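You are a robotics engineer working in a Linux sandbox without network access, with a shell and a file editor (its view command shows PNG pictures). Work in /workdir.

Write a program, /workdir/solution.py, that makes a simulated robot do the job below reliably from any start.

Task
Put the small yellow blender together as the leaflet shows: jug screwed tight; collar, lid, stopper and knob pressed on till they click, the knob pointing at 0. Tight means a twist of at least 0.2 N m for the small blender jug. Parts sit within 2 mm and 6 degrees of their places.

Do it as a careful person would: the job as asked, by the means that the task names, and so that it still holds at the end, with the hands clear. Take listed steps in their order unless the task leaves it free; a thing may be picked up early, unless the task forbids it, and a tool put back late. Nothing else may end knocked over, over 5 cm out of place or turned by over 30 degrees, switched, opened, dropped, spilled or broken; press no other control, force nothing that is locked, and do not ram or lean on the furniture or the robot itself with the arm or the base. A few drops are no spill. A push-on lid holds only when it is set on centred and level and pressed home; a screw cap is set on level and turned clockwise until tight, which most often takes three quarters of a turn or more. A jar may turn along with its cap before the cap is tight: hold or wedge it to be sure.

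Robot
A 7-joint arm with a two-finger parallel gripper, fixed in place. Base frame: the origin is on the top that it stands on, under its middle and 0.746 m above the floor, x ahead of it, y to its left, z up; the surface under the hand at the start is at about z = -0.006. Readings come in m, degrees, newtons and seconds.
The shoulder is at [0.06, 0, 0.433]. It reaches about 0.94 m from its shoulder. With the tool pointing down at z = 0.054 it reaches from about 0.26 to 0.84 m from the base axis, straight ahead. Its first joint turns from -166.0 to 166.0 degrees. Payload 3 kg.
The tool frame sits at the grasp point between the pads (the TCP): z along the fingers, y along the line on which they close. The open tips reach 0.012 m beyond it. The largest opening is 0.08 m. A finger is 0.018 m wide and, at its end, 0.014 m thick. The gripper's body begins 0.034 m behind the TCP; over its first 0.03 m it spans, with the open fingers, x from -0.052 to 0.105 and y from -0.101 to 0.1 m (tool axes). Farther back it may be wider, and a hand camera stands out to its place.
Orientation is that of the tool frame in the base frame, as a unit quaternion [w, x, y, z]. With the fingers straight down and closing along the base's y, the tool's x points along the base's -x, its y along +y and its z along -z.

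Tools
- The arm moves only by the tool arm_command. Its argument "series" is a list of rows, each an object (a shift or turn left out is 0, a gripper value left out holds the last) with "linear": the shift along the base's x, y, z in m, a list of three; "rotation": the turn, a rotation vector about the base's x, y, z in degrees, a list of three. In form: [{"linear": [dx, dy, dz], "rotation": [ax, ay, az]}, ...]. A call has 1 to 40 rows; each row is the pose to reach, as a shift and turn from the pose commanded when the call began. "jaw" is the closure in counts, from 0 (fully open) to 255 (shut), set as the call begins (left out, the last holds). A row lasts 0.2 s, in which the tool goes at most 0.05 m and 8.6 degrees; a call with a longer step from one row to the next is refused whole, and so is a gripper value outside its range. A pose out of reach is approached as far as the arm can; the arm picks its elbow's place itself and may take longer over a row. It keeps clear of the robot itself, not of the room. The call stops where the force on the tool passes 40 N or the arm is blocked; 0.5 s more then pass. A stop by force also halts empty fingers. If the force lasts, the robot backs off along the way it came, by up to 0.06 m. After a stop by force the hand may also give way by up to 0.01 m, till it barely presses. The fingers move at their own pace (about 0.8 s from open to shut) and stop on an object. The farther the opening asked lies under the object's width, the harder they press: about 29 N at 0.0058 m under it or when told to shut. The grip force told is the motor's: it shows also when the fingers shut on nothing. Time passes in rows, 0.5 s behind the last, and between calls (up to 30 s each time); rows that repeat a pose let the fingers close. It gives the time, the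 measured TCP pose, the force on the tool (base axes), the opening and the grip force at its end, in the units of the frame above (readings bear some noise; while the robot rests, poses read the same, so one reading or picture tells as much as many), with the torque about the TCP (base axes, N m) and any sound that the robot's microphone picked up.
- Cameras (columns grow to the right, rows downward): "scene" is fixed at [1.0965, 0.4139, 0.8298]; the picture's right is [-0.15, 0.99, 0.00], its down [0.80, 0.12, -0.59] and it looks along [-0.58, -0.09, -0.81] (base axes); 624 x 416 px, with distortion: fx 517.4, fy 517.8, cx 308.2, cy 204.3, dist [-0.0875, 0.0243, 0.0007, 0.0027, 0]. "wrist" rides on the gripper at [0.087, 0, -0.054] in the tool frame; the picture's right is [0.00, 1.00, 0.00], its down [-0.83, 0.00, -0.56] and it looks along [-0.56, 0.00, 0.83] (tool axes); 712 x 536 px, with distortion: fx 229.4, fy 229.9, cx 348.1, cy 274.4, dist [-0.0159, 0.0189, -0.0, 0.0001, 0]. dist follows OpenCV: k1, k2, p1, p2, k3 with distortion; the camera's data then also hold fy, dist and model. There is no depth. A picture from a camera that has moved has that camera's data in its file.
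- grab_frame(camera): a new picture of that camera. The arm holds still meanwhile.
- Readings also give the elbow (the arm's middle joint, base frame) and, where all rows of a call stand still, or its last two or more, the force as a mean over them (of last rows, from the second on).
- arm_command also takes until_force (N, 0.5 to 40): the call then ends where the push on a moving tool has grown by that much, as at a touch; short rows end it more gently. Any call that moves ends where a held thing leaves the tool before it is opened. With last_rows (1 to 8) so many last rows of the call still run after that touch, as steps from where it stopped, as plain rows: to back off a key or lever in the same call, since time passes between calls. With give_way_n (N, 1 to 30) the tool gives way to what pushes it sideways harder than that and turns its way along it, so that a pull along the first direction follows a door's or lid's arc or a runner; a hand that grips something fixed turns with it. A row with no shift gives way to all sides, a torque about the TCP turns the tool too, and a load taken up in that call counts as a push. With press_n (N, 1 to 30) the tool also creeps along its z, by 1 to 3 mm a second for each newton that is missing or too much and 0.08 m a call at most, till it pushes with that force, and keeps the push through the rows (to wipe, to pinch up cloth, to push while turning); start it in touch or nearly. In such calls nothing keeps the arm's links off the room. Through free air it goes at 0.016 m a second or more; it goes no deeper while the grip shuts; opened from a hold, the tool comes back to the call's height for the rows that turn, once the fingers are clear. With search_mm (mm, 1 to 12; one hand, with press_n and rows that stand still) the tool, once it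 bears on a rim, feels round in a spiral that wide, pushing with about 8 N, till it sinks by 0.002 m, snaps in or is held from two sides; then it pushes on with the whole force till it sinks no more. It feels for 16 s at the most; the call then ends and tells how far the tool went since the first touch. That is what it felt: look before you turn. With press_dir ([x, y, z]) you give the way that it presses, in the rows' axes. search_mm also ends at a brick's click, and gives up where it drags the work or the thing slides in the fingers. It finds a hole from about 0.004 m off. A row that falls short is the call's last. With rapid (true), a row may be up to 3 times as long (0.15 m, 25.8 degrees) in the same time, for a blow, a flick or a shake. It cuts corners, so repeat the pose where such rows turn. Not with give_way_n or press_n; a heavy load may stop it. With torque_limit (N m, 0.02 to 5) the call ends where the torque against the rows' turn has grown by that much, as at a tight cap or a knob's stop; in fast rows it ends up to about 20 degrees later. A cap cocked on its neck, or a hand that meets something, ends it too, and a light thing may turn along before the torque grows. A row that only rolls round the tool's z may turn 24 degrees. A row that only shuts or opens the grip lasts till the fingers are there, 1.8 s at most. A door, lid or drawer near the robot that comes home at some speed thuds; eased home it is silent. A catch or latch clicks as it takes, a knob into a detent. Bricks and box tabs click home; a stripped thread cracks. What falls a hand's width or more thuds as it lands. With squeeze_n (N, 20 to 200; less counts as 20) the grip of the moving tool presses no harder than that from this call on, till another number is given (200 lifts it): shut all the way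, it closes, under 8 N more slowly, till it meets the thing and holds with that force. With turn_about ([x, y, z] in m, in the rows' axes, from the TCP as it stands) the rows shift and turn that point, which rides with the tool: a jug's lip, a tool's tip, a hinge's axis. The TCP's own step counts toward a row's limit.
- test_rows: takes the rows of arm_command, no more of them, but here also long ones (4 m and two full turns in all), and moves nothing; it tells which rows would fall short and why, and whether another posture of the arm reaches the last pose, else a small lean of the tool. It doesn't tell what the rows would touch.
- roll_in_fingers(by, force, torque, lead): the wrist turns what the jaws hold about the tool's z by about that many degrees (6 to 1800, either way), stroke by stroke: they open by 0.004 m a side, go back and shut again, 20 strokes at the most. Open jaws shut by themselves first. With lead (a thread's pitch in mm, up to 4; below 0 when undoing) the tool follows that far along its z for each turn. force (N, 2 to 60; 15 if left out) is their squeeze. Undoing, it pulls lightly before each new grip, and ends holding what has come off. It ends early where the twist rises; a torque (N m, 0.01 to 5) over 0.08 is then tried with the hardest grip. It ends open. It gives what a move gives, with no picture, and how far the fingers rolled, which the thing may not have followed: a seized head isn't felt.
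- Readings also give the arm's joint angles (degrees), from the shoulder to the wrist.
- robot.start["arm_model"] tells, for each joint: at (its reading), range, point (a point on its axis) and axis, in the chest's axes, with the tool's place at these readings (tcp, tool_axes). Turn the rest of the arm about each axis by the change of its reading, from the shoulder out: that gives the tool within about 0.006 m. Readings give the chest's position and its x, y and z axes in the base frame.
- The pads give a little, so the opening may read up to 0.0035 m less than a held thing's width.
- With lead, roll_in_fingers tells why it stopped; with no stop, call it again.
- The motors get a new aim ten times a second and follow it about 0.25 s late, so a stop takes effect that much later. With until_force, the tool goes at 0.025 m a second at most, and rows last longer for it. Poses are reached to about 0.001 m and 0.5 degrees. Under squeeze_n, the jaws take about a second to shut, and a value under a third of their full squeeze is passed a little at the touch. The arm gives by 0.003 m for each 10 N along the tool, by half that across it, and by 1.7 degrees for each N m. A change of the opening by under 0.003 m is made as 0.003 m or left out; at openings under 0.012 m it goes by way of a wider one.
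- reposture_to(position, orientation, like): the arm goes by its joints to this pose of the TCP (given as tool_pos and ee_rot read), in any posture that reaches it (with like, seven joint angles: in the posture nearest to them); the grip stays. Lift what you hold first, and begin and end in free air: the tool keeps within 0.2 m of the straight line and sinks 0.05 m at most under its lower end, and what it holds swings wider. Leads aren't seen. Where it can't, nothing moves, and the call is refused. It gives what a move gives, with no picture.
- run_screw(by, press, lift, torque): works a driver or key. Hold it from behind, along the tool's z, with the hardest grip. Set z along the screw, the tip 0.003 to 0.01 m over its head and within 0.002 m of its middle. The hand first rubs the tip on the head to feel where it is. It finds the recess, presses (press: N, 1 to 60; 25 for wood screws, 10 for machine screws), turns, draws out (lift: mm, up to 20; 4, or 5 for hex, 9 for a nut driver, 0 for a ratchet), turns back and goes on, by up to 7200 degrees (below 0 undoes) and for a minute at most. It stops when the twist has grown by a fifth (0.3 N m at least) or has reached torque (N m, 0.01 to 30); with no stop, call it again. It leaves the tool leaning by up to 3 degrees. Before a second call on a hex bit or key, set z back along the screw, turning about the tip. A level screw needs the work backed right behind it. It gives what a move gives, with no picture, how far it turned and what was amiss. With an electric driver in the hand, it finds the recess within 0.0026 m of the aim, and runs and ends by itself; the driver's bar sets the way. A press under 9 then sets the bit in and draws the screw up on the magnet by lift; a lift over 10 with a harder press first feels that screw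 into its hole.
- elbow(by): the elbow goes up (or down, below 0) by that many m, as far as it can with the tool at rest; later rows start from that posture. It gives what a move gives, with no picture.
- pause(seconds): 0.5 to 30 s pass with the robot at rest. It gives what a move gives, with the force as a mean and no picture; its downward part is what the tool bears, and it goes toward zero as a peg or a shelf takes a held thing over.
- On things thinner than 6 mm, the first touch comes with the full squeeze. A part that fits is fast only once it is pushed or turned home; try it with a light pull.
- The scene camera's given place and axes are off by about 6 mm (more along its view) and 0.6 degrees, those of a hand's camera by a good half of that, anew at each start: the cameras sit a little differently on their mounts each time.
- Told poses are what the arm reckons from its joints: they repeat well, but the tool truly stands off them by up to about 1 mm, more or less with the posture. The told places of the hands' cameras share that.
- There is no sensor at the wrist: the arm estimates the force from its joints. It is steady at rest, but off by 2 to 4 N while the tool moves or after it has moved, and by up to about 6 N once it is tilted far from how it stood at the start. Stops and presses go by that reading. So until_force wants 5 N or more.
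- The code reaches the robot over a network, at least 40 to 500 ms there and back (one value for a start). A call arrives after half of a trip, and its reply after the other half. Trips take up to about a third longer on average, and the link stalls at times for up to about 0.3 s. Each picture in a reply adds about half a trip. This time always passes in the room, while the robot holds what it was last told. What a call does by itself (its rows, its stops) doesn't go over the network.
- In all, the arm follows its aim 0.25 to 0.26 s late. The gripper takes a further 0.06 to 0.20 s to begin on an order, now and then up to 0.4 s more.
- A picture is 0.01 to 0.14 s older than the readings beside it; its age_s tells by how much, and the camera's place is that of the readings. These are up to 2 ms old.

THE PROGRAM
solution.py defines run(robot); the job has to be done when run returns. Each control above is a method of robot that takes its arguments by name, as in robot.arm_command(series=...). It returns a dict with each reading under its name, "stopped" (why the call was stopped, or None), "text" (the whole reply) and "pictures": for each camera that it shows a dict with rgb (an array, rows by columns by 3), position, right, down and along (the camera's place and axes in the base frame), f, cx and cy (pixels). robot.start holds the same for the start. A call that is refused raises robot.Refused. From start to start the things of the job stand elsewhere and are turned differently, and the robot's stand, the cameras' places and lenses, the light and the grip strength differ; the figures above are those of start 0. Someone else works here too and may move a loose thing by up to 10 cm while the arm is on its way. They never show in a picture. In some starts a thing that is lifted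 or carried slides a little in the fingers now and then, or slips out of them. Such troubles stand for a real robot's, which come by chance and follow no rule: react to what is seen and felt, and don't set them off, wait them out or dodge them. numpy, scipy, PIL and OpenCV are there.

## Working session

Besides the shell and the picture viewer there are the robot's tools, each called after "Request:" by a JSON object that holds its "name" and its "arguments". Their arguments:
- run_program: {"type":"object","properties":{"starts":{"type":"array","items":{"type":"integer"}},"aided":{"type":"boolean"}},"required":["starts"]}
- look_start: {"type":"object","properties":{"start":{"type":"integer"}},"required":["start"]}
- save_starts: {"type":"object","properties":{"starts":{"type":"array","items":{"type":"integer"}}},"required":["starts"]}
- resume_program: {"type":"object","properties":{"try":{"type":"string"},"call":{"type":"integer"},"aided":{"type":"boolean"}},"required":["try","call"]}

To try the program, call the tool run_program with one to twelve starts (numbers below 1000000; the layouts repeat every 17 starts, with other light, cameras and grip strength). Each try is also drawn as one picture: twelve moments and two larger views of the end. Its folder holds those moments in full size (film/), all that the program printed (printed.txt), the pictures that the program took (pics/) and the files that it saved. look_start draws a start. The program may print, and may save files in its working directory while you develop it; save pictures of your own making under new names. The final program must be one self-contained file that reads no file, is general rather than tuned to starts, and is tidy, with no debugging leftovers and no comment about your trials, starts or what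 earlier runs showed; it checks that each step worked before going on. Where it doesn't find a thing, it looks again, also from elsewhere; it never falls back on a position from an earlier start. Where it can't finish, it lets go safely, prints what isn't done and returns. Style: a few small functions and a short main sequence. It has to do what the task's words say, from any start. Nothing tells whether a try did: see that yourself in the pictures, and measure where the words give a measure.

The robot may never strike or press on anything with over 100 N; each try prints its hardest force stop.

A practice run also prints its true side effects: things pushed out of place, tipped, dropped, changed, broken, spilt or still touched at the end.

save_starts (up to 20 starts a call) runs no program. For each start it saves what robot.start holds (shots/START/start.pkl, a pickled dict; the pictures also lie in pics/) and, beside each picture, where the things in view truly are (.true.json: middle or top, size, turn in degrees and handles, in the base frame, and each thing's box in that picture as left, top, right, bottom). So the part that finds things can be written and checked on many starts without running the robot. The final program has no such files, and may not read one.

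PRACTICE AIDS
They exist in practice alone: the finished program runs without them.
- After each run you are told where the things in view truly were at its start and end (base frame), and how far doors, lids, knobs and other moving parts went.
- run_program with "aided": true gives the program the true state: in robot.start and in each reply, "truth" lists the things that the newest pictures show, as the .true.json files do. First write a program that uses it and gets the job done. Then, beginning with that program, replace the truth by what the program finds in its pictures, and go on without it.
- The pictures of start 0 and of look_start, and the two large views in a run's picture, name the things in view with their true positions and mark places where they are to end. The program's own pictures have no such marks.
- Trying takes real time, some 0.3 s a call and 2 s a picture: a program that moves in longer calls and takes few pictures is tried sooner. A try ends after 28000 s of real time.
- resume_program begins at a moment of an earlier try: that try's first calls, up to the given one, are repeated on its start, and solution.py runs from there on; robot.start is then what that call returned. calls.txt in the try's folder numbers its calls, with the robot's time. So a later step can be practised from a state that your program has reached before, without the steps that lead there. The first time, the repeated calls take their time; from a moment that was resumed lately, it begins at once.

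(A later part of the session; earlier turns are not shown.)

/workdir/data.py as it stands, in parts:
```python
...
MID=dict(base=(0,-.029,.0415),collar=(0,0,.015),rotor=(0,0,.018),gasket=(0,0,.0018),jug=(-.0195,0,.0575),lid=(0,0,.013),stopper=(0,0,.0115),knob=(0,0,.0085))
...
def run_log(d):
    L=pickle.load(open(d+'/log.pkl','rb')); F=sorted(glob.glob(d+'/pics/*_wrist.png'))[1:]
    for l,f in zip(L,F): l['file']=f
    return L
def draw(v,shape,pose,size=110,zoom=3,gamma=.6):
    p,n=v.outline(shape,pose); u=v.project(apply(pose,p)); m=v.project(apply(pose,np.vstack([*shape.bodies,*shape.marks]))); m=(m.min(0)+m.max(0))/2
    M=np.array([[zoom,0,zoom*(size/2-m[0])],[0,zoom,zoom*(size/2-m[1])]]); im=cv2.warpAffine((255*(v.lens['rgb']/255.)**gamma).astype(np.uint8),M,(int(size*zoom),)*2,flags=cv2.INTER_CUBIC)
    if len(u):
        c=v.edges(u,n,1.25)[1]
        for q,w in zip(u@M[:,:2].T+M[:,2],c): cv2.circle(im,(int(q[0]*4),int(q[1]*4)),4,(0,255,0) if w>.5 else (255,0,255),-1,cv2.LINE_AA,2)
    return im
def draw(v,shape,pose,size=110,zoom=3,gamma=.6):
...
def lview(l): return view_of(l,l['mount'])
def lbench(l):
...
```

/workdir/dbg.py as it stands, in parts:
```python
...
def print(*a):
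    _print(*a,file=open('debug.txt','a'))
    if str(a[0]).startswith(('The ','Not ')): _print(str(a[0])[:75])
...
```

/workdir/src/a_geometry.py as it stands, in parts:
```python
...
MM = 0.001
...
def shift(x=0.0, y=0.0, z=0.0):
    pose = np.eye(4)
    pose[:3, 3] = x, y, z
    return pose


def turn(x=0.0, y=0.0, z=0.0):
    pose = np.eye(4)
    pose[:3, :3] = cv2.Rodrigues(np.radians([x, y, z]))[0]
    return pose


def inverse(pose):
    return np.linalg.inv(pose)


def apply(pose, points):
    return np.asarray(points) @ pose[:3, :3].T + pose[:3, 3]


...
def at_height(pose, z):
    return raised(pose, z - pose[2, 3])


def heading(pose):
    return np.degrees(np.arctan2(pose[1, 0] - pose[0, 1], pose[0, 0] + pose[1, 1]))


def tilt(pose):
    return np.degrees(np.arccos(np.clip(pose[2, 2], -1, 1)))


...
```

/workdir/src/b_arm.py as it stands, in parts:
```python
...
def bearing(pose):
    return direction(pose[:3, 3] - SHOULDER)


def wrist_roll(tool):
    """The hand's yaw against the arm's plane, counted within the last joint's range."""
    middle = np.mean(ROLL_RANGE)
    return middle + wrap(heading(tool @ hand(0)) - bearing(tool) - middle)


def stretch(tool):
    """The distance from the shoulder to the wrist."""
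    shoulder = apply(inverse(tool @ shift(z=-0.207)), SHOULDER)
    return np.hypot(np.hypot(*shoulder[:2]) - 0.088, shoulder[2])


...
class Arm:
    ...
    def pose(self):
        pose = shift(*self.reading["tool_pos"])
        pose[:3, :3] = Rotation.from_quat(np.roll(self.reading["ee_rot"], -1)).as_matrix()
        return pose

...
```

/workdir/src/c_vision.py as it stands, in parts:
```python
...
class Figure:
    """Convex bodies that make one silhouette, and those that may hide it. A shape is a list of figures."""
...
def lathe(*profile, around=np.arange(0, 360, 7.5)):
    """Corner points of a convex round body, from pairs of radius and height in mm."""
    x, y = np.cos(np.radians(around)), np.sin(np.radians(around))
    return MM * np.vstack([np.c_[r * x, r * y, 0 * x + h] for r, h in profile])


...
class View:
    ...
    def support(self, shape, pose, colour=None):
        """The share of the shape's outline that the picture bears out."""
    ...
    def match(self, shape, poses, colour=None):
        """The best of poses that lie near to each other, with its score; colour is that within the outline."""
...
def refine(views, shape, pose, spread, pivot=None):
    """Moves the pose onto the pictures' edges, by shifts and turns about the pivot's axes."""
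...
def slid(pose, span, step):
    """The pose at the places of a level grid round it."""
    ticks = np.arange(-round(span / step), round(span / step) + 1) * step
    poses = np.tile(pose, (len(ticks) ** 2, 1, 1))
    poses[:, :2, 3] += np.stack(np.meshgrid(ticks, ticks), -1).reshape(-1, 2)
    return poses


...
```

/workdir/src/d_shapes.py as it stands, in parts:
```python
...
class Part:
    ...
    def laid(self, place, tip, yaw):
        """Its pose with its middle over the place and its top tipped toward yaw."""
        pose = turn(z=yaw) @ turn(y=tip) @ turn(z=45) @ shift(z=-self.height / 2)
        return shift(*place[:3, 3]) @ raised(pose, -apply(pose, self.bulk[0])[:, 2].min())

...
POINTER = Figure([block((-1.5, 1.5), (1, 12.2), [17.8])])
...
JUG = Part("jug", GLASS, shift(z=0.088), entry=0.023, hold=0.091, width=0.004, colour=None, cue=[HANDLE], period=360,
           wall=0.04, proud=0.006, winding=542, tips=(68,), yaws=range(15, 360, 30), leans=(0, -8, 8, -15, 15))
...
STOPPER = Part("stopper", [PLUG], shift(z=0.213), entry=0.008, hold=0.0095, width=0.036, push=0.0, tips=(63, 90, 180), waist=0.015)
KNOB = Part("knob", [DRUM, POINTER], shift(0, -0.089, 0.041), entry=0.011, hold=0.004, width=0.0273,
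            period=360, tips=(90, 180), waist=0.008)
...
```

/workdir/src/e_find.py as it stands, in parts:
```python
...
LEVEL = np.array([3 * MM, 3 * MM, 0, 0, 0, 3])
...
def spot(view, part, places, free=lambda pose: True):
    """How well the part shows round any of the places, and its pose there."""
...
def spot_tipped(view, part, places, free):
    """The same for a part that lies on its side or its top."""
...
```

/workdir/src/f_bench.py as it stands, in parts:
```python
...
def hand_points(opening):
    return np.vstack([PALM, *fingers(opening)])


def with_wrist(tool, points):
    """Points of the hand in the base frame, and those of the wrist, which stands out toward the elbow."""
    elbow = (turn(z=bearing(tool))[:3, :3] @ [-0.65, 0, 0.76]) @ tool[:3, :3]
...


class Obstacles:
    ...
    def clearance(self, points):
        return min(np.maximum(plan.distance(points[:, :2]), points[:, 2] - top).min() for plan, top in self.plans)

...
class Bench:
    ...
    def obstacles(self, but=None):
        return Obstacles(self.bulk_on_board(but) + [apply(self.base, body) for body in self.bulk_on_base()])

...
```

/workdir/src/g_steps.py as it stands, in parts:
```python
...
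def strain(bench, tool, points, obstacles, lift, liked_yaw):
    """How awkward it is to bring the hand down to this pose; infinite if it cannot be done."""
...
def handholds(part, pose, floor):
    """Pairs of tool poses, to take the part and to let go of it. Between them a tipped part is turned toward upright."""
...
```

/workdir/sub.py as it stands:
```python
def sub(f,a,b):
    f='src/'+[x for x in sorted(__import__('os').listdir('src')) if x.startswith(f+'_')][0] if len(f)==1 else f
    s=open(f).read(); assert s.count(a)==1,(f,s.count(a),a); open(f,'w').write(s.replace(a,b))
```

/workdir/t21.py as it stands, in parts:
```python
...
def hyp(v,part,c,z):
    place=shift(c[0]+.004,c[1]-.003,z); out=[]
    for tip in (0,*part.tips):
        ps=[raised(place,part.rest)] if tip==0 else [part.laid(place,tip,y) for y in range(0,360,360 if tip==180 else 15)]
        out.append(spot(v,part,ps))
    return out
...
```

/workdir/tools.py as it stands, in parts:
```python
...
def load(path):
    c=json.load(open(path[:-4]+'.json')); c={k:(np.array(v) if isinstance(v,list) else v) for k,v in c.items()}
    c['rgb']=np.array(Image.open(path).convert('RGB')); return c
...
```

```bash
cd /workdir && cat src/e_find.py src/f_bench.py; cat data.py dbg.py mkresume.py
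```

```text
# ---------------------------------------------------------------- finding things

LEVEL = np.array([3 * MM, 3 * MM, 0, 0, 0, 3])
STANDING = np.array([3 * MM, 3 * MM, 0.1 * MM, 0, 0, 3])
HELD = np.array([0.03 * MM, MM, 0.08 * MM, 0, 0, 0.5])
SLID = np.array([MM, MM, MM, 1, 2, 1])
UPRIGHT = np.array([3 * MM, 3 * MM, 3 * MM, 0, 0, 3])


def patches(mask, least):
    count, labels, stats, _ = cv2.connectedComponentsWithStats(mask.astype(np.uint8))
    return [labels == i for i in range(1, count) if stats[i, cv2.CC_STAT_AREA] >= least]


def centre_of(mask):
    return np.argwhere(mask).mean(0)[::-1]


def spot_base(view, floor):
    """The motor base is the yellow patch with the most blue board round it."""
    yellow = patches(view.colours["yellow"], 200)
    if not yellow:
        return 0.0, None
    patch = max(yellow, key=lambda p: (cv2.dilate(p.astype(np.uint8), np.ones((13, 13))) * view.colours["blue"]).sum())
    middle = at_height(shift(*view.on_level(centre_of(patch), floor + 0.045)), floor)
    step = 1.2 * view.pitch(middle)
    return best(view.match(BASE, slid(middle @ turn(z=yaw) @ shift(y=0.012), 0.03, step)) for yaw in range(0, 360, 3))


def calibrate(views, base):
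    """Fits the hand camera's mount and the motor base's pose to views from several sides."""
    seen = [refine([view], BASE, view.match(BASE, slid(base, 0.02, 0.7 * MM))[1], UPRIGHT) for view in views]
    spread = np.array([0.01, 0.01, 0.01, 0, 0, 3, *[0.004] * 3, *[0.4] * 3])
    for reach, scale in ((2.0, 3.0), (2.0, 0.7), (1.25, 0.4)):
        finders = [edge_gaps(view, BASE, pose, reach) for view, pose in zip(views, seen)]
        mount = inverse(views[0].told) @ views[0].frame

        def gaps(x):
            for view in views:
                view.frame = view.told @ mount @ twist(x[6:])
            return np.concatenate([finder(base @ twist(x[:6])) for finder in finders])
        x = solve(gaps, spread, scale)
        gaps(x)
        base = base @ twist(x[:6])
        seen = [base] * len(views)
    return mount @ twist(x[6:]), base


def along_pointer(view, knob):
    """The knob's pose, turned so that its y axis runs along the bright bar on its top."""
    bars = np.array([apply(knob @ turn(z=yaw), block([0], range(4, 12), [17.8])) for yaw in range(360)])
    brightness = sample(view.tones, view.project(bars))[..., 0].mean(1)
    return knob @ turn(z=gaussian_filter1d(brightness, 6, mode="wrap").argmax())


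def pin_down(view, part, pose):
    if part is KNOB:
        pose = along_pointer(view, refine([view], [DRUM], pose, LEVEL))
    elif part.cue:
        pose = max((pose @ turn(z=yaw) for yaw in np.arange(0, part.period, 3)),
                   key=lambda turned: view.match(part.cue, slid(turned, MM, MM / 2), "plain")[0])
    pose = refine([view], part.shape, pose, LEVEL)
    return view.support(part.shape[:1], pose, part.colour), pose


def spot(view, part, places, free=lambda pose: True):
    """How well the part shows round any of the places, and its pose there."""
    tops = [(place, raised(place, part.height)) for place in places]
    rough = [view.match(part.shape[:1], slid(place, 0.02, 1.2 * view.pitch(top)), part.colour) for place, top in tops
             if view.shows(view.project(top[:3, 3])) and np.hypot(*(top - view.frame)[:2, 3]) < 0.26]
    likely = [pose for _, pose in sorted(rough, key=lambda entry: -entry[0]) if free(pose)]
    return best(pin_down(view, part, pose) for pose in likely[:3])


def spot_tipped(view, part, places, free):
    """The same for a part that lies on its side or its top."""
    outlined = replace(part, shape=part.shape[-1:]) if part is JUG else part
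    for step in (30, 6):
        poses = [part.laid(place, tip, yaw) for tip in part.tips for yaw in range(0, 360, step if tip < 180 else 360)
                 for place in places]
        score, pose = spot(view, outlined, poses, free)
        if not score:
            break
        places = [at_height(pose @ shift(z=part.height / 2), places[0][2, 3])]
    return score, pose


def squashed(shape, grip, share):
    squash = grip @ np.diag([1, share, 1, 1]) @ inverse(grip)
    return [Figure([apply(squash, body) for body in figure.bodies]) for figure in shape]


def pose_in_hand(view, part, tool, grip, opening):
    """The held part's pose: near to where it was gripped, unless another pose fits clearly better."""
    shape = squashed(part.shape, grip, opening / part.width) if part is LID else part.shape
    ticks = np.arange(-0.008, 0.008, 0.0006)
    slides = np.array([shift(x, y, z + 0.005) for x in ticks for y in (-MM, 0, MM) for z in ticks])
    rough = [view.match(shape, tool @ slides @ turn(roll, pitch) @ inverse(grip))
             for pitch in range(-16, 17, 2) for roll in ((-2, 0, 2) if part.wall else (0,))]

    def fitted(pose, spread):
        if part is COLLAR:
            pose = max((pose @ turn(z=yaw) for yaw in range(-15, 16)),
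                       key=lambda turned: view.match(part.cue, turned[None])[0])
        pose = refine([view], shape, pose, spread, tool)
        return view.support(shape, pose), pose
    near = fitted(tool @ inverse(grip), HELD * [1, 1, 1, 0, 0, not part.wall])
    far = best(fitted(pose, SLID) for _, pose in sorted(rough, key=lambda entry: entry[0])[-3:])
    global DBG; DBG = shape, near, far
    return far[1] if part is JUG or far[0] > 1.35 * near[0] else near[1]


# ---------------------------------------------------------------- the workplace

CAMERA = shift(0.087, 0, -0.054)
PALM = np.vstack([block(np.linspace(-34, 34, 4), np.linspace(-103, 103, 15), (-34, -100)),
                  block(np.linspace(-52, 108, 11), (-25, 0, 25), (-34, -100)),
                  lathe((55, -105), (55, -160), around=range(0, 360, 30))])
WRIST = np.vstack([block([x], np.linspace(-60, 130, 7), [z])
                   for x, z in ((47, -166), (88, -149), (129, -166), (190, -215))])
SEEN = 0.43


def hand_points(opening):
    return np.vstack([PALM, *fingers(opening)])


def with_wrist(tool, points):
    """Points of the hand in the base frame, and those of the wrist, which stands out toward the elbow."""
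    elbow = (turn(z=bearing(tool))[:3, :3] @ [-0.65, 0, 0.76]) @ tool[:3, :3]
    return np.vstack([apply(tool, points), apply(tool @ turn(z=direction(elbow)), WRIST)])


class Obstacles:
    """Bodies as their plans with their top heights."""

    def __init__(self, bodies):
        self.plans = [(Hull(body[:, :2]), body[:, 2].max()) for body in bodies]

    def clearance(self, points):
        return min(np.maximum(plan.distance(points[:, :2]), points[:, 2] - top).min() for plan, top in self.plans)

    def lift_needed(self, points, margin):
        return max((top + margin - points[plan.distance(points[:, :2]) < margin, 2]).max(initial=0)
                   for plan, top in self.plans)


class Bench:
    """What is known of the blender and its parts, and how to look at them and get about among them."""

    def __init__(self, robot):
        self.robot = robot
        self.arm = Arm(robot)
        self.mount = np.eye(4)
        self.board = None
        self.base = None
        self.loose = {}
        self.fitted = {}
        self.barred = []
        self.cleared = []
        self.wound = 0.0

    def bulk_on_board(self, but):
        things = [(self.board, LEAFLET_ZONE), (self.base, BASE_BULK)]
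        things += [(pose, part.bulk) for part, pose in self.loose.items() if part is not but]
        return [apply(pose, body) for pose, bulk in things for body in bulk]

    def bulk_on_base(self):
        return [apply(seat, body) for part, seat in self.fitted.items() for body in part.bulk]

    def obstacles(self, but=None):
        return Obstacles(self.bulk_on_board(but) + [apply(self.base, body) for body in self.bulk_on_base()])

    def look(self):
        picture = self.robot.grab_frame(camera="wrist")["pictures"]["wrist"]
        return View(picture, self.mount, [apply(self.arm.pose, body) for body in fingers(self.arm.opening)], 0.72)

    def fly(self, goal, part=None, grip=None):
        """Takes the hand, with the part that it may hold, to the goal over whatever is in the way."""
        points = hand_points(self.arm.opening)
        if part:
            points = np.vstack([points, *[apply(inverse(grip), body) for body in part.bulk]])
        start, obstacles = self.arm.aim, self.obstacles(but=part)
        low = min(start[2, 3], goal[2, 3])
        way = [at_height(pose, low) for pose in [start, *between(start, goal, 0.02)]]
        lifts = np.array([obstacles.lift_needed(with_wrist(pose, points), 0.018) for pose in way])
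        lifts[[0, -1]] = np.maximum(lifts[[0, -1]], [start[2, 3] - low, goal[2, 3] - low])
        stations = np.arange(len(way))
        ramps = lifts - 0.025 * np.maximum(abs(stations[:, None] - stations) - 1, 0)
        self.arm.move(*[raised(pose, lift) for pose, lift in zip(way, ramps.max(1))], goal, step=0.02 if part else 0.035)

    def look_down_on(self, pose, size, yaw, distance=0.15):
        """A picture from nearly above the place, with the hand's yaw as near to the given one as its reach allows."""
        obstacles, points = self.obstacles(), hand_points(0.08)
        options = [(off, lean) for off in range(-180, 180, 15) for lean in (0, -10, -20, 15)]
        for off, lean in sorted(options, key=lambda option: abs(option[0]) + 4 * abs(option[1])):
            eye = shift(*pose[:3, 3]) @ turn(z=yaw + off) @ shift(-0.7 * size - max(lean, 0) * distance / 50, 0, distance)
            tool = eye @ hand(0, lean) @ inverse(CAMERA)
            tool = raised(tool, obstacles.lift_needed(with_wrist(tool, points), 0.02))
            if in_reach(tool):
                break
        else:
            tool = drawn_in(shift(*pose[:3, 3]) @ shift(z=0.2) @ hand(bearing(pose)))
            tool = raised(tool, obstacles.lift_needed(with_wrist(tool, points), 0.02))
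        self.fly(tool)
        return self.look()

    def find_base(self):
        """Spots the motor base with the scene camera, or from high up if the arm hides it, then measures it."""
        arm = self.arm
        arm.move(at_height(arm.aim, max(arm.aim[2, 3], 0.34)))
        lookouts = [turn(z=yaw) @ shift(0.5, 0, 0.38) @ hand(0) for yaw in (0, 45, -45)]
        for lookout in [None, *lookouts]:
            if lookout is not None:
                arm.move(lookout)
            scene = View(self.robot.grab_frame(camera="scene")["pictures"]["scene"])
            score, base = best(spot_base(view, 0.0) for view in ([scene] if lookout is None else [scene, self.look()]))
            if score > 0.4 and self.measure_base(base):
                return
        raise GiveUp("the motor base is not to be seen")

    def measure_base(self, rough):
        overview = rough @ shift(0.05, -0.05, 0.25) @ hand(0)
        self.arm.move(at_height(overview, self.arm.aim[2, 3]), overview)
        views = [self.look()]
        score, self.base = spot_base(views[0], 0.004)
        if score < 0.4:
            return False
        self.board = self.base
        for yaw, lean, height, ahead in ((180, 0, 0.19, 0.09), (180, -25, 0.15, 0), (90, 20, 0.15, 0.03),
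                                         (-80, 0, 0.15, 0.03), (0, 0, 0.16, 0.07)):
            self.fly(self.base @ turn(z=yaw) @ shift(ahead, 0, height) @ hand(0, lean))
            views.append(self.look())
        mount, base = calibrate(views, self.base)
        if np.median([view.support(BASE, base) for view in views]) < 0.6:
            return False
        self.mount, self.base, self.board = mount, base, base
        return True

    def spot(self, view, part, places, thorough=True):
        """The part's score and pose: upright, unless a thorough search finds it clearly better lying tipped."""
        others = Obstacles(self.bulk_on_board(but=part))

        def free(pose):
            return others.clearance(pose[None, :3, 3]) > 0.008
        score, pose = spot(view, part, [raised(place, lift) for place in places for lift in {0, part.rest}], free)
        if thorough and part.tips:
            tipped = spot_tipped(view, part, places if score < 0.6 else [at_height(pose, self.board[2, 3])], free)
            if tipped[0] > max(score + 0.15, 0.5):
                return tipped
        return score, pose

    def survey(self, parts):
        """Looks along the board, from new places until each of the parts has been seen."""
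        places = [self.board @ shift(x, y) for x in np.arange(-0.42, 0.43, 0.04) for y in np.arange(-0.22, 0.11, 0.04)]
        scores = dict.fromkeys(parts, SEEN)
        for part in parts:
            self.loose.pop(part, None)
        for stations in ([(0.13, -0.05, 0), (-0.23, -0.05, 0)], [(-0.03, -0.05, 0), (0, -0.12, 90), (0, 0.06, -90)],
                         [(0.33, -0.05, 180), (0.1, -0.05, 180), (-0.15, -0.05, 180)]):
            for x, y, yaw in stations:
                view = self.look_down_on(self.board @ shift(x, y), 0, heading(self.board) + yaw, 0.28)
                for part in parts:
                    score, pose = self.spot(view, part, places, thorough=len(parts) == 1)
                    if score > scores[part]:
                        scores[part], self.loose[part] = score, pose
            if all(part in self.loose for part in parts):
                return

    def locate(self, part, yaw):
        """Looks down on the part, following it if it has been moved, and returns that view."""
        for _ in range(4):
            if part not in self.loose:
                self.survey([part])
            if part not in self.loose:
                break
            last = self.loose[part]
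            view = self.look_down_on(raised(last, part.height), part.radius, yaw)
            score, pose = self.spot(view, part, slid(at_height(last, self.board[2, 3]), 0.12, 0.04))
            if score < SEEN:
                del self.loose[part]
                continue
            self.loose[part] = pose
            if apart(pose, last) < 0.012:
                return view
        raise GiveUp(f"the {part.name} is not to be seen")

    def lost(self, part, pose):
        self.fitted.pop(part, None)
        self.loose[part] = shift(*pose[:2, 3], self.board[2, 3])

    def centre_on(self, pose):
        self.base = shift(*(pose - self.base)[:2, 3]) @ self.base

    def track_base(self, view):
        """Follows the motor base, which may slide or turn a little as it is worked on."""
        shape = [Figure(figure.bodies, [*figure.behind, *self.bulk_on_base()]) for figure in BASE]
        _, base = best(view.match(shape, slid(self.base @ turn(z=yaw), 0.012, MM)) for yaw in range(-24, 25, 2))
        base = refine([view], shape, base, LEVEL)
        if view.support(shape, base) > 0.4:
            self.base = base


import glob,pickle,numpy as np,sys,time
from tools import load,montage,above,look_at
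for f in sorted(glob.glob('src/[a-z]_*.py')): exec(compile(open(f).read(),f,'exec'))
np.set_printoptions(precision=2,suppress=True,linewidth=220)
MID=dict(base=(0,-.029,.0415),collar=(0,0,.015),rotor=(0,0,.018),gasket=(0,0,.0018),jug=(-.0195,0,.0575),lid=(0,0,.013),stopper=(0,0,.0115),knob=(0,0,.0085))
def true_pose(t,n): return shift(*t['centre'])@turn(z=t['yaw'])@shift(*(-np.array(MID[n])))
def run_log(d):
    L=pickle.load(open(d+'/log.pkl','rb')); F=sorted(glob.glob(d+'/pics/*_wrist.png'))[1:]
    for l,f in zip(L,F): l['file']=f
    return L
def draw(v,shape,pose,size=110,zoom=3,gamma=.6):
    p,n=v.outline(shape,pose); u=v.project(apply(pose,p)); m=v.project(apply(pose,np.vstack([*shape.bodies,*shape.marks]))); m=(m.min(0)+m.max(0))/2
    M=np.array([[zoom,0,zoom*(size/2-m[0])],[0,zoom,zoom*(size/2-m[1])]]); im=cv2.warpAffine((255*(v.lens['rgb']/255.)**gamma).astype(np.uint8),M,(int(size*zoom),)*2,flags=cv2.INTER_CUBIC)
    if len(u):
        c=v.edges(u,n,1.25)[1]
        for q,w in zip(u@M[:,:2].T+M[:,2],c): cv2.circle(im,(int(q[0]*4),int(q[1]*4)),4,(0,255,0) if w>.5 else (255,0,255),-1,cv2.LINE_AA,2)
    return im
def draw(v,shape,pose,size=110,zoom=3,gamma=.6):
    p,n=v.outline(shape,pose); u=v.project(apply(pose,p)); m=v.project(apply(pose,np.vstack([b for f in shape for b in f.bodies]))); m=np.clip(m,0,[712,536])
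    if size is None: size=1.25*np.ptp(m,axis=0).max(); zoom=zoom/size
    m=(m.min(0)+m.max(0))/2
    M=np.array([[zoom,0,zoom*(size/2-m[0])],[0,zoom,zoom*(size/2-m[1])]]); im=cv2.warpAffine((255*(v.lens['rgb']/255.)**gamma).astype(np.uint8),M,(int(round(size*zoom)),)*2,flags=cv2.INTER_CUBIC)
    if len(u):
        c=v.edges(u,n,1.25)[1]
        for q,w in zip(u@M[:,:2].T+M[:,2],c): cv2.circle(im,(int(q[0]*4),int(q[1]*4)),4,(0,255,0) if w>.5 else (255,0,255),-1,cv2.LINE_AA,2)
    return im
RUNS=['runs/015_start%d'%i for i in(1,2,4,5,6,7,9,12)]+['runs/014_start11']
def view_of(l,mount=np.eye(4),extra=()): return View(load(l['file']),mount,[apply(l['tool'],b) for b in fingers(l['opening'])]+list(extra),.72)
def six(d): return np.r_[d[:3,3]*1e3,turn_between(np.eye(4),d)]
PN={p.name:p for p in PARTS}
def lview(l): return view_of(l,l['mount'])
def lbench(l):
    b=Bench.__new__(Bench); b.barred=[]; b.base=l['base']; b.board=l['board']; b.mount=l['mount']; b.loose={PN[k]:v for k,v in l['loose'].items()}; b.fitted={PN[k]:v for k,v in l['fitted'].items()}; return b


# ======== debug
import pickle, time as _time
np.set_printoptions(precision=2,suppress=True,linewidth=200)
_print=print
def print(*a):
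    _print(*a,file=open('debug.txt','a'))
    if str(a[0]).startswith(('The ','Not ')): _print(str(a[0])[:75])
MID=dict(base=(0,-.029,.0415),collar=(0,0,.015),rotor=(0,0,.018),gasket=(0,0,.0018),jug=(-.0195,0,.0575),lid=(0,0,.013),stopper=(0,0,.0115),knob=(0,0,.0085))
D=dict(T={},log=[],B=None)
def _six(d): return np.r_[d[:3,3]*1e3,turn_between(np.eye(4),d)]
def _true(n): t=D['T'][n]; return shift(*t['centre'])@turn(z=t['yaw'])@shift(*(-np.array(MID[n])))
def _wrap(owner,name,after):
    get=(lambda:getattr(owner,name)) if owner else (lambda:globals()[name]); f=get()
    def g(*a,**k):
        r=f(*a,**k); after(r,*a,**k); return r
    setattr(owner,name,g) if owner else globals().__setitem__(name,g)
def _init(r,b,robot):
    D['B']=b; grab=robot.grab_frame
    class R:
        def __getattr__(s,k): return getattr(robot,k)
        def grab_frame(s,camera):
            r=grab(camera=camera)
            for t in r.get('truth',[]): D['T'][t['name'].split()[-1]]=t
            if camera=='wrist':
                import sys; f=sys._getframe(); tags=[]; part=None
                while f: tags.append(f.f_code.co_name); part=part or f.f_locals.get('part'); f=f.f_back
                D['log'].append(dict(tag=[t for t in tags if t not in('g','grab_frame','look','look_down_on')][0],part=part and part.name,truth=dict(D['T']),tool=b.arm.pose,opening=b.arm.opening,mount=b.mount,base=b.base,board=b.board,loose={p.name:v for p,v in b.loose.items()},fitted={p.name:v for p,v in b.fitted.items()},grip=D.get('grip')))
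                pickle.dump(D['log'],open('log.pkl','wb'))
            return r
    b.robot=R()
_wrap(Bench,'__init__',_init)
def _h(): return 1e3*(D['B'].arm.pose[2,3]-D['B'].base[2,3])
def _t(): return '[%d #%d]'%(D['B'].arm.reading['time_s'],len(D['log'])-1)
def _picked(r,b,part):
    D['grip']=r[0]; u=b.arm.pose@hand(0); print(_t(),part.name.upper(),'yaw %d lean %d open %.4f F %.0f'%(wrap(heading(u)-heading(b.board)),tilt(u),b.arm.opening,b.arm.reading['grip_force']),'dz %.1f'%(1e3*(b.loose[part][2,3]-b.board[2,3]-part.rest)))
_wrap(None,'pick_up',_picked)
_wrap(None,'grip_as_seen',lambda r,b,part,grip:print('  in hand',((inverse(r)-inverse(grip))[:3,3]*1e3),turn_between(inverse(grip),inverse(r)),b.arm.opening,'%.2f %.2f'%(DBG[1][0],DBG[2][0]),*(['TRUE',((np.array(D['T'][part.name]['centre'])-apply(b.arm.pose@inverse(grip),MID[part.name]))@b.arm.pose[:3,:3]*1e3).round(1),D['T'][part.name]['tilt']] if part.name in D['T'] else [])))
_wrap(Arm,'feel',lambda r,a,goal,*x,**k:r and print('  touch h %.1f short %.1f'%(_h(),1e3*(a.pose-goal)[2,3]),(a.pose-goal)[:2,3]*1e3))
_wrap(Arm,'press',lambda r,a,f,*x,**k:print('  press',f,k or '','h %.1f'%_h(),(a.force@turn(z=bearing(a.pose))[:3,:3]).round(1),(a.reading['stopped'] or '')[18:60]))
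def _cmd(r,a,rows,**k):
    h=str(a.reading.get('heard')); D['s']=D.get('s',0)+h.count('snap'); D['p']=D.get('p',0)+h.count('pop')
    if a.reading.get('heard'): print('    heard',a.reading['heard'],'t',a.reading['time_s'],'rows',len(rows),[x for x in k if x not in('press_dir','turn_about')])
_wrap(Arm,'command',_cmd)
_wrap(None,'jug_on_base',lambda r,b:print('  jug on base',_six(inverse(b.base@JUG.seat)@r)[[0,1,2,5]],'base',_six(inverse(b.board)@b.base)[[0,1,5]]))
_wrap(None,'spread_in_jug',lambda r,b,j:(D.update(tw=[]),print('  rim',b.arm.opening,b.arm.reading['ft_force'],round(wrist_roll(b.arm.pose)))))
_wrap(Arm,'travel',lambda r,a,*x,**k:D.setdefault('tw',[]).append(a.reading['torque'][2]))
_wrap(None,'turn_jug',lambda r,b:print('   stroke',round(b.wound),np.array(D['tw']),b.arm.force))
_wrap(Bench,'locate',lambda r,b,part,y:tilt(b.loose[part])>5 and print(_t(),'tipped',part.name,round(tilt(b.loose[part])),apply(b.loose[part],MID[part.name])*1e3,D['T'].get(part.name,{}).get('centre'),D['T'].get(part.name,{}).get('tilt')))
def _ins(r,b,part):
    if r[1] is None: return print('  inspect none')
    print('  inspect %.2f'%r[0],_six(inverse(b.base@part.seat)@r[1])[[0,1,5]],'base',_six(inverse(b.board)@b.base)[[0,1,5]],*(['TRUE',_six(inverse(_true('base')@part.seat)@_true(part.name))[[0,1,2,5]].round(1),D['T'][part.name]['tilt']] if part.name in D['T'] else []))
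_wrap(None,'inspect',_ins)
def _end(r,arm):
    b=D['B']; b.robot.grab_frame(camera='wrist'); b.robot.grab_frame(camera='scene'); _print('catches',D['s']-D['p'],'pops',D['p'])
_wrap(None,'withdraw',_end)
import sys,pickle
l=pickle.load(open(sys.argv[1]+'/log.pkl','rb'))[int(sys.argv[2])]
f=lambda a:'np.array(%r)'%a.round(7).tolist()
d=lambda x:'{'+','.join('%s:%s'%(k.upper(),f(v)) for k,v in x.items())+'}'
open('solution.py','a').write(f'''
def _fb(b):
    b.mount={f(l['mount'])}; b.base={f(l['base'])}; b.board={f(l['board'])}; b.loose={d(l['loose'])}; b.fitted={d(l['fitted'])}
    b.arm.catches=D["s"]={sys.argv[3]}; D["p"]=0; b.arm.free_moves=0
    b.cleared=[b.board@shift(-.149,-.112)]
    PARTS[:]=[p for p in PARTS if p not in b.fitted]
    def once(parts): del b.survey
    b.survey=once
Bench.find_base=_fb
''')
```

```bash
cd /workdir && ls runs | tail -8 && cat runs/051*/debug.txt | cut -c1-200 && cat t21.py && cat > t22.py <<'E'
from data import *
d=glob.glob('runs/051*')[0]
L=run_log(d)
for i,l in enumerate(L): print(i,l['tag'],l['part'],l.get('file','')[-15:], l['truth'].get('stopper',{}).get('centre'), l['truth'].get('stopper',{}).get('tilt'))
print(len(glob.glob(d+'/pics/*wrist.png')))
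E
python3 t22.py
```

```text
044_start41
045_start11
046_start41
047_start41
048_start41
049_start15
050_start11
051_start29
[534 #4] tipped stopper 180 [545.64 282.84  20.04] [0.546, 0.283, 0.02] 180
The stopper: stopped in row 17: the arm was blocked (forearm on something outside); the commanded pose is now the measured one
[547 #5] tipped stopper 180 [546.05 283.23  20.04] [0.546, 0.283, 0.02] 180
[584 #7] tipped stopper 180 [365.54 177.19  20.04] [0.366, 0.177, 0.02] 0
[620 #9] tipped stopper 180 [399.17 231.85  20.04] [0.4, 0.232, 0.02] 0
   SHORT time_s: 641.6
tool_pos: [0.383, 0.2131, 0.1971]
ee_rot: [0.0, 0.924, 0.001, 0.382]
ft_force: [-1.9, -3.6, -0.2]
torque: [0.24, -0.47, 0.44]
opening: 0.0356
grip_force: 31.0
joint angles: [120.5, 47.7, -63.0, 170.8, 2.4, -33.0, -108.8]
elbow: [-0.0079, 0.2599, 0.618]
out of reach, approached as far a
The stopper: the arm fell short
Not done: collar, rotor, gasket, jug, lid, stopper (the stopper is not to be seen)
    heard thud t 741.5 rows 2 ['jaw']
from data import *
def hyp(v,part,c,z):
    place=shift(c[0]+.004,c[1]-.003,z); out=[]
    for tip in (0,*part.tips):
        ps=[raised(place,part.rest)] if tip==0 else [part.laid(place,tip,y) for y in range(0,360,360 if tip==180 else 15)]
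        out.append(spot(v,part,ps))
    return out
if __name__=='__main__':
    m=run_log('runs/041_start15')[10]; F=sorted(glob.glob('runs/049_start15/pics/*wrist.png'))
    v=View(load(F[3]),m['mount']); z=m['board'][2,3]; ims=[]
    def go(v,part,c,z):
        t=time.time(); h=hyp(v,part,c,z); print(part.name,np.array([s for s,_ in h]),'%.1fs'%(time.time()-t)); ims.append(draw(v,part.shape,best(h[1:])[1],None,240))
    go(v,COLLAR,[.368,.162],z); go(v,ROTOR,[.311,.108],z)
    l=run_log('runs/037_start11')[25]; go(lview(l),JUG,l['truth']['jug']['centre'],l['board'][2,3])
    L=run_log('runs/037_start29')
    for i in (49,50): l=L[i]; go(lview(l),STOPPER,l['truth']['stopper']['centre'],l['board'][2,3])
    cv2.imwrite('o.png',np.hstack(ims)[...,::-1])
    R={}
    for d in sorted(glob.glob('runs/041*')+glob.glob('runs/032*')):
        for l in run_log(d):
            if l['tag']=='locate' and l['part'] in l['truth'] and PN[l['part']].tips and l['truth'][l['part']]['tilt']<3:
                R.setdefault(l['part'],[]).append([s for s,_ in hyp(lview(l),PN[l['part']],true_pose(l['truth'][l['part']],l['part'])[:3,3],l['board'][2,3])])
    for k,r in R.items(): r=np.array(r); print(k,len(r),'upright min',np.sort(r[:,0])[:4],'tipped max',r[:,1:].max(0),'max margin',(r[:,1:]-r[:,:1]).max(0))
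0 locate stopper s/270_wrist.png [0.546, 0.283, 0.02] 180
1 survey stopper s/273_wrist.png [0.546, 0.283, 0.02] 180
2 survey stopper s/275_wrist.png [0.546, 0.283, 0.02] 180
3 locate stopper s/279_wrist.png [0.546, 0.283, 0.02] 180
4 locate stopper s/281_wrist.png [0.546, 0.283, 0.02] 180
5 locate stopper s/286_wrist.png [0.546, 0.283, 0.02] 180
6 locate stopper s/298_wrist.png [0.366, 0.177, 0.02] 0
7 locate stopper s/301_wrist.png [0.366, 0.177, 0.02] 0
8 locate stopper s/313_wrist.png [0.4, 0.232, 0.02] 0
9 locate stopper s/315_wrist.png [0.4, 0.232, 0.02] 0
10 locate stopper s/325_wrist.png [0.446, 0.288, 0.21] 23
11 survey stopper s/327_wrist.png [0.575, 0.533, 0.229] 23
12 survey stopper s/329_wrist.png [0.343, 0.257, 0.228] 23
13 locate stopper s/331_wrist.png [0.682, 0.379, 0.134] 23
14 survey stopper s/334_wrist.png [0.575, 0.533, 0.228] 23
15 survey stopper s/336_wrist.png [0.343, 0.257, 0.229] 23
16 locate stopper s/338_wrist.png [0.707, 0.408, 0.132] 22
17 survey stopper s/340_wrist.png [0.575, 0.533, 0.227] 22
18 survey stopper s/343_wrist.png [0.343, 0.257, 0.227] 22
19 locate stopper s/345_wrist.png [0.683, 0.379, 0.132] 22
20 _end stopper s/348_wrist.png [0.683, 0.379, 0.132] 22
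22
```

```bash
cd /workdir && cat > t22.py <<'E'
from data import *
from t21 import hyp
d=glob.glob('runs/051*')[0]
L=run_log(d); ims=[]
for i in (0,4,6,7,8,9):
    l=L[i]; v=lview(l); c=l['truth']['stopper']['centre']; h=hyp(v,STOPPER,c,l['board'][2,3]); print(i,np.array([s for s,_ in h]), c, l['board'][2,3], l['truth']['stopper']['tilt'])
    ims.append(np.vstack([draw(v,STOPPER.shape,h[0][1],None,200),draw(v,STOPPER.shape,h[3][1],None,200)]))
cv2.imwrite('o.png',np.hstack(ims)[...,::-1])
E
python3 t22.py
```

```text
0 [0.55 0.69 0.7  0.53] [0.546, 0.283, 0.02] 0.0084368 180
4 [0.54 0.58 0.47 0.99] [0.546, 0.283, 0.02] 0.0084368 180
6 [0.99 0.77 0.45 0.95] [0.366, 0.177, 0.02] 0.0084368 0
7 [0.99 0.72 0.49 0.85] [0.366, 0.177, 0.02] 0.0084368 0
8 [0.92 0.9  0.64 0.99] [0.4, 0.232, 0.02] 0.0084368 0
9 [0.99 0.74 0.52 0.99] [0.4, 0.232, 0.02] 0.0084368 0
```

View /workdir/o.png

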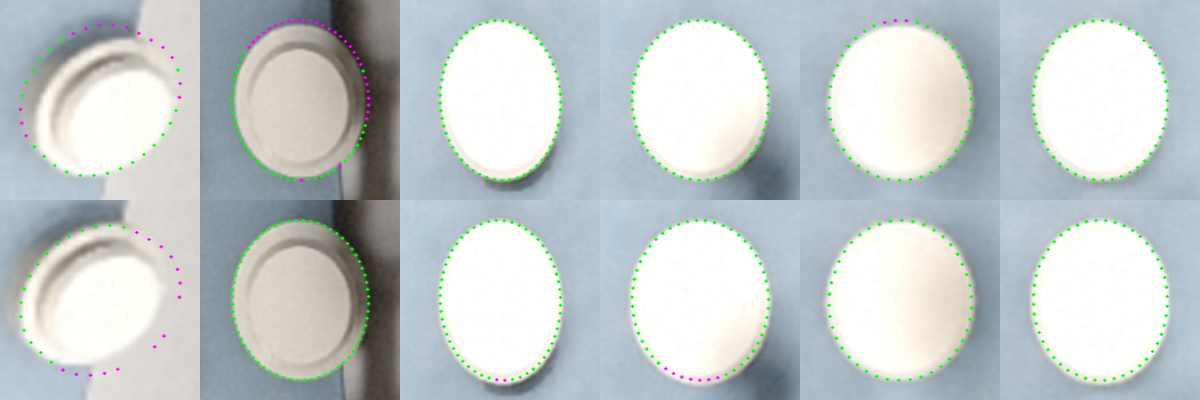

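```bash
cd /workdir && cat > t22.py <<'E'
from data import *
d=glob.glob('runs/051*')[0]
L=run_log(d)
for i in (6,7):
    l=L[i]; v=lview(l); b=lbench(l); last=b.loose[STOPPER]; print(l['loose'].keys(), last[:3,3])
    places=slid(at_height(last,b.board[2,3]),.12,.04)
    s,p=spot(v,STOPPER,places); print(s,tilt(p),tilt(last))
E
python3 t22.py
```

```text
dict_keys(['knob', 'stopper']) [0.38 0.2  0.03]
0.38821843 112.0 112.0
dict_keys(['knob', 'stopper']) [0.37 0.18 0.03]
0.3824782 180.0 180.0
```

```bash
cd /workdir && ls runs/051_start29 runs/051_start29/film | head -30; grep -n "blocked" runs/051_start29/calls.txt | cut -c1-400; cat > t22.py <<'E'
from data import *
d=glob.glob('runs/051*')[0]
L=run_log(d); l=L[4]; b=lbench(l); b.cleared=[b.board@shift(-.149,-.112)]
print(b.base[:3,3],heading(b.base), apply(inverse(b.board),l['truth']['stopper']['centre']))
s=pickle.load(open(glob.glob('shots/*/start.pkl')[0],'rb'))
for j in s['arm_model']['joints']: print(j)
for k,t in l['truth'].items(): print(k,t['centre'],t.get('size'))
E
python3 t22.py
```

```text
runs/051_start29:
calls.txt
debug.txt
film
film.png
log.pkl
pics
printed.txt
solution.py

runs/051_start29/film:
00_0s.png
01_36s.png
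02_61s.png
03_97s.png
04_129s.png
05_187s.png
06_237s.png
07_339s.png
08_423s.png
09_584s.png
10_684s.png
11_743s.png
[0.4  0.4  0.01] 50.15058105855841 [ 0.01 -0.19  0.01]Traceback (most recent call last):
  File "/workdir/t22.py", line 6, in <module>
    for j in s['arm_model']['joints']: print(j)
             ~~~~~~~~~~~~~~^^^^^^^^^^
KeyError: 'joints'
```

```bash
cd /workdir && sed -n 280,286p runs/051_start29/calls.txt | cut -c1-250; cat > t22.py <<'E'
from data import *
d=glob.glob('runs/051*')[0]
L=run_log(d); l=L[4]; b=lbench(l); b.cleared=[b.board@shift(-.149,-.112)]
s=pickle.load(open(glob.glob('shots/*/start.pkl')[0],'rb'))
print(s['arm_model'])
ob=b.obstacles(but=STOPPER); pose=L[5]['loose']['stopper']
for t,_ in handholds(STOPPER,pose,b.board[2,3]):
    print(t[:3,2]@turn(z=bearing(t))[:3,:3], round(wrist_roll(t)), round(stretch(t),2), round(ob.clearance(with_wrist(t,hand_points(.05))),3), strain(b,t,hand_points(.05),ob,.05,bearing(t)+45))
E
python3 t22.py
```

```text
280 665.6 s grab_frame
281 674.5 s arm_command
282 674.8 s grab_frame
283 683.8 s arm_command
284 684.2 s grab_frame
285 692.8 s arm_command
286 693.2 s grab_frame
{'at': [32.08, 1.84, 0.32, 133.87, 0.08, 44.33, 32.38], 'range': [[-164.0, 164.0], [-99.0, 99.0], [-164.0, 164.0], [6.0, 174.0], [-164.0, 164.0], [-33.0, 179.0], [-209.0, 119.0]], 'point': [[0.06, 0.0, 0.0], [0.06, 0.0, 0.0], [0.0686, 0.0054, 0.3159], [0.1382, 0.0496, 0.3132], [0.4145, 0.2249, 0.096], [0.4145, 0.2249, 0.096], [0.4887, 0.2721, -0.011]], 'axis': [[0.0, 0.0, 1.0], [-0.5311, 0.8473, 0.0], [0.0272, 0.017, 0.9995], [-0.5358, 0.8444, 0.0002], [0.5896, 0.3743, -0.7157], [-0.535, 0.8449, 0.0011], [-0.0011, 0.0006, -1.0]], 'slides': [False, False, False, False, False, False, False], 'tcp': [0.4886, 0.2721, -0.111], 'tool_axes':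 [[-1.0, 0.0007, 0.0011], [0.0007, 1.0, 0.0006], [-0.0011, 0.0006, -1.0]]}
[ 0.62 -0.35 -0.71] 151 0.47 -0.013 inf
[ 0.34 -0.19 -0.92] -29 0.48 -0.009 inf
[ 0.34  0.62 -0.71] -119 0.49 0.023 inf
[ 0.19  0.34 -0.92] 61 0.49 0.014 3.0525384714477637
[-0.62  0.34 -0.71] -29 0.66 0.025 6.447455326912205
[-0.34  0.19 -0.92] 151 0.58 0.021 4.051850913184026
[-0.35 -0.62 -0.71] 61 0.61 -0.034 inf
[-0.19 -0.34 -0.92] -119 0.56 -0.025 inf
```

```bash
cd /workdir && cat > e1.py <<'E'
from sub import sub
sub('f','''slid(at_height(last, self.board[2, 3]), 0.12, 0.04))''','''slid(self.under(last), 0.12, 0.04))''')
sub('f','''[at_height(pose, self.board[2, 3])], free)''','''[self.under(pose)], free)''')
sub('f','''        self.loose[part] = shift(*pose[:2, 3], self.board[2, 3])
''','''        self.loose[part] = self.under(pose)
''')
sub('f','''    def bulk_on_board(self, but):''','''    def under(self, pose):
        return shift(*pose[:2, 3], self.board[2, 3])

    def bulk_on_board(self, but):''')
sub('e','''        places = [at_height(pose @ shift(z=part.height / 2), places[0][2, 3])]''','''        places = [at_height(pose @ shift(z=part.height / 2), places[0][2, 3])]''')
E
python3 e1.py; cat > t22.py <<'E'
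from data import *
d=glob.glob('runs/050*')[0]
L=run_log(d); ims=[]
for i,l in enumerate(L[:6]):
    v=lview(l); b=lbench(l); t=l['truth']['jug']; c=t['centre']
    t0=time.time(); s,p=b.spot(v,JUG,slid(b.under(shift(*c)@shift(.013,.017)),.12,.04)); print(i,l['tag'],round(s,2),p is not None and (round(tilt(p)),apply(p,MID['jug'])*1e3),c,t['tilt'],'%.1f'%(time.time()-t0))
    s,p=spot_tipped(v,JUG,[b.under(shift(*c))],lambda p:True); print('   ',round(s,2))
    if p is not None: ims.append(draw(v,JUG.shape,p,None,240))
cv2.imwrite('o.png',np.hstack(ims)[...,::-1])
E
python3 t22.py
```

```text
0 locate 0.34 (0, array([705.66, 400.49,  59.15])) [0.674, 0.255, 0.037] 64 4.6
    0.54
1 survey 0.5 (68, array([674.6 , 253.28,  34.08])) [0.674, 0.255, 0.037] 64 6.6
    0.43
2 survey 0.0 False [0.674, 0.255, 0.037] 64 0.9
    0.0
3 locate 0.3 (0, array([725.08, 374.65,  59.15])) [0.674, 0.255, 0.037] 64 5.9
    0.5
4 survey 0.54 (68, array([674.17, 255.67,  34.08])) [0.674, 0.255, 0.037] 64 6.6
    0.54
5 survey 0.0 False [0.674, 0.255, 0.037] 64 0.9
    0.0
```

View /workdir/o.png

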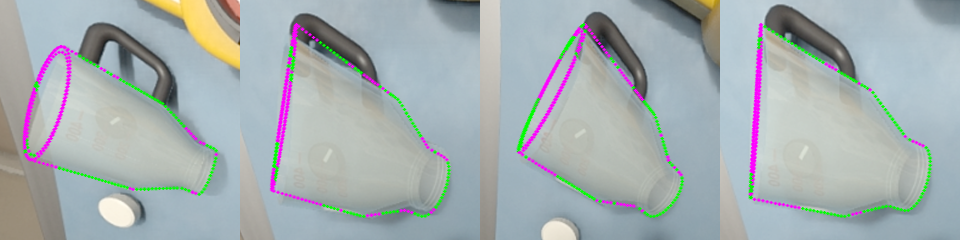

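```bash
cd /workdir && cat > e1.py <<'E'
from sub import sub
sub('e','''        if not score:
            break
        places = [at_height(pose @ shift(z=part.height / 2), places[0][2, 3])]
    return score, pose
''','''        if not score:
            return score, pose
        places = [at_height(pose @ shift(z=part.height / 2), places[0][2, 3])]
    for _ in range(2 if tilt(pose) < 170 else 0):
        pose = refine([view], part.shape, pose, LYING)
    return view.support(outlined.shape[:1], pose, part.colour), pose
''')
sub('e','''UPRIGHT = np.array([3 * MM, 3 * MM, 3 * MM, 0, 0, 3])
''','''UPRIGHT = np.array([3 * MM, 3 * MM, 3 * MM, 0, 0, 3])
LYING = np.array([3 * MM, 3 * MM, 0.3 * MM, 1, 1, 3])
''')
E
python3 e1.py; python3 t22.py; cat > t23.py <<'E'
from data import *
from t21 import hyp
FOOT=[Figure([lathe((13.3,0))])]
R=[];K=[]
for d in sorted(glob.glob('runs/041*')+glob.glob('runs/032*')+glob.glob('runs/037*')+glob.glob('runs/051*')):
    for l in run_log(d):
        if l['tag']=='locate' and l['part']=='stopper' and 'stopper' in l['truth'] and l['truth']['stopper']['tilt'] in (0,180):
            v=lview(l); c=l['truth']['stopper']['centre']; place=shift(c[0],c[1],l['board'][2,3])
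            s0,p0=spot(v,STOPPER,[place]); s,p=spot(v,STOPPER,[STOPPER.laid(place,180,0)])
            if s: R.append([l['truth']['stopper']['tilt'],s0,s,v.support(FOOT,p),v.match(FOOT,p[None])[0]])
        if l['tag']=='locate' and l['part']=='knob' and 'knob' in l['truth']:
            v=lview(l); c=l['truth']['knob']['centre']; place=shift(c[0],c[1],l['board'][2,3])
            s0,p0=spot(v,KNOB,[place])
            if s0: K.append([s0,v.support([POINTER],p0),v.support([POINTER],p0@turn(z=150))])
print(np.array(R).T); print(np.array(K).T)
E
python3 t23.py
```

```text
0 locate 0.34 (0, array([705.66, 400.49,  59.15])) [0.674, 0.255, 0.037] 64 4.3
    0.61
1 survey 0.64 (68, array([674.03, 254.01,  37.09])) [0.674, 0.255, 0.037] 64 7.6
    0.46
2 survey 0.0 False [0.674, 0.255, 0.037] 64 0.9
    0.0
3 locate 0.3 (0, array([725.08, 374.65,  59.15])) [0.674, 0.255, 0.037] 64 6.1
    0.57
4 survey 0.74 (64, array([674.27, 255.89,  35.68])) [0.674, 0.255, 0.037] 64 7.7
    0.74
5 survey 0.0 False [0.674, 0.255, 0.037] 64 0.9
    0.0
[[  0.     0.     0.     0.     0.     0.     0.     0.     0.     0.   180.   180.   180.   180.   180.   180.   180.   180.     0.     0.     0.     0.     0.     0.     0.     0.     0.     0.     0.     0.   180.
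  180.   180.   180.     0.     0.     0.     0.  ]
 [  0.98   0.92   0.99   0.94   0.95   0.94   0.92   0.98   0.93   0.96   0.61   0.44   0.42   0.49   0.5    0.84   0.42   0.86   0.95   0.94   0.97   0.93   0.94   0.94   0.95   0.98   0.97   0.96   0.97   0.95   0.56
    0.44   0.54   0.56   0.99   0.99   0.92   0.99]
 [  0.57   0.53   0.67   0.58   0.63   0.73   0.65   0.65   0.71   0.55   0.53   0.96   0.97   0.81   0.78   0.83   0.79   0.85   0.61   0.55   0.59   0.56   0.57   0.54   0.57   0.98   0.59   0.72   0.59   0.56   0.53
    0.94   0.99   0.85   0.97   0.85   0.99   0.99]
 [  0.03   0.05   0.01   0.01   0.01   0.23   0.32   0.24   0.26   0.05   0.09   0.89   0.9    0.8    0.76   0.87   0.74   0.82   0.13   0.01   0.04   0.03   0.15   0.06   0.13   0.     0.01   0.18   0.03   0.01   0.13
    0.88   0.83   0.9    0.     0.     0.01   0.  ]
 [  0.08   0.02   0.01  -0.01  -0.05   0.27   0.38   0.23   0.27  -0.04   0.06   0.61   0.6    0.6    0.51   0.51   0.55   0.5    0.09   0.03   0.12   0.06   0.06   0.06   0.21   0.02  -0.03   0.11   0.02  -0.07   0.08
    0.6    0.55   0.65   0.01  -0.01   0.02   0.01]]
[[0.77 0.82 0.56 0.76 0.53 0.56 0.8  0.51 0.55 0.79 0.55 0.77 0.55 0.78 0.73 0.78 0.8  0.57 0.69 0.59 0.51]
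 [0.99 0.99 0.97 0.99 1.   0.79 0.99 1.   1.   0.99 1.   0.99 1.   1.   0.99 0.99 0.99 1.   1.   0.79 1.  ]
 [0.02 0.04 0.03 0.13 0.13 0.17 0.14 0.23 0.11 0.12 0.12 0.07 0.1  0.22 0.08 0.04 0.07 0.1  0.13 0.22 0.19]]
```

```bash
cd /workdir && cat > t23.py <<'E'
from data import *
ims=[];V=[]
for d in sorted(glob.glob('runs/041*')+glob.glob('runs/032*')+glob.glob('runs/037*')):
    for l in run_log(d):
        if l['tag']=='locate' and l['part']=='knob' and 'knob' in l['truth']:
            v=lview(l); c=l['truth']['knob']['centre']; place=shift(c[0],c[1],l['board'][2,3])
            s0,p0=spot(v,KNOB,[place])
            if s0: ims.append(draw(v,KNOB.shape,p0,None,160)); V.append((v,p0))
cv2.imwrite('o.png',np.hstack(ims[:8])[...,::-1])
for prof in ([(13.8, 0), (13.9, 15.9), (13.1, 16.6)],[(13.4, 0), (13.5, 15.9), (13.1, 16.6)],[(14.2, 0), (14.2, 15.9), (13.1, 16.6)],[(13.0, 0), (13.9, 15.9), (13.1, 16.6)],[(14.5, 0), (13.9, 15.9), (13.1, 16.6)]):
    S=[Figure([lathe(*prof)])]; print(prof,np.sort([v.support(S,refine([v],S,p,LEVEL)) for v,p in V])[::3])
E
python3 t23.py
```

```text
[(13.8, 0), (13.9, 15.9), (13.1, 16.6)] [0.5  0.55 0.57 0.62 0.76 0.78 0.8 ]
[(13.4, 0), (13.5, 15.9), (13.1, 16.6)] [0.59 0.73 0.76 0.77 0.79 0.84 0.86]
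[(14.2, 0), (14.2, 15.9), (13.1, 16.6)] [0.52 0.56 0.57 0.59 0.75 0.78 0.79]
[(13.0, 0), (13.9, 15.9), (13.1, 16.6)] [0.5  0.55 0.57 0.62 0.76 0.78 0.8 ]
[(14.5, 0), (13.9, 15.9), (13.1, 16.6)] [0.5  0.56 0.57 0.68 0.74 0.78 0.79]
```

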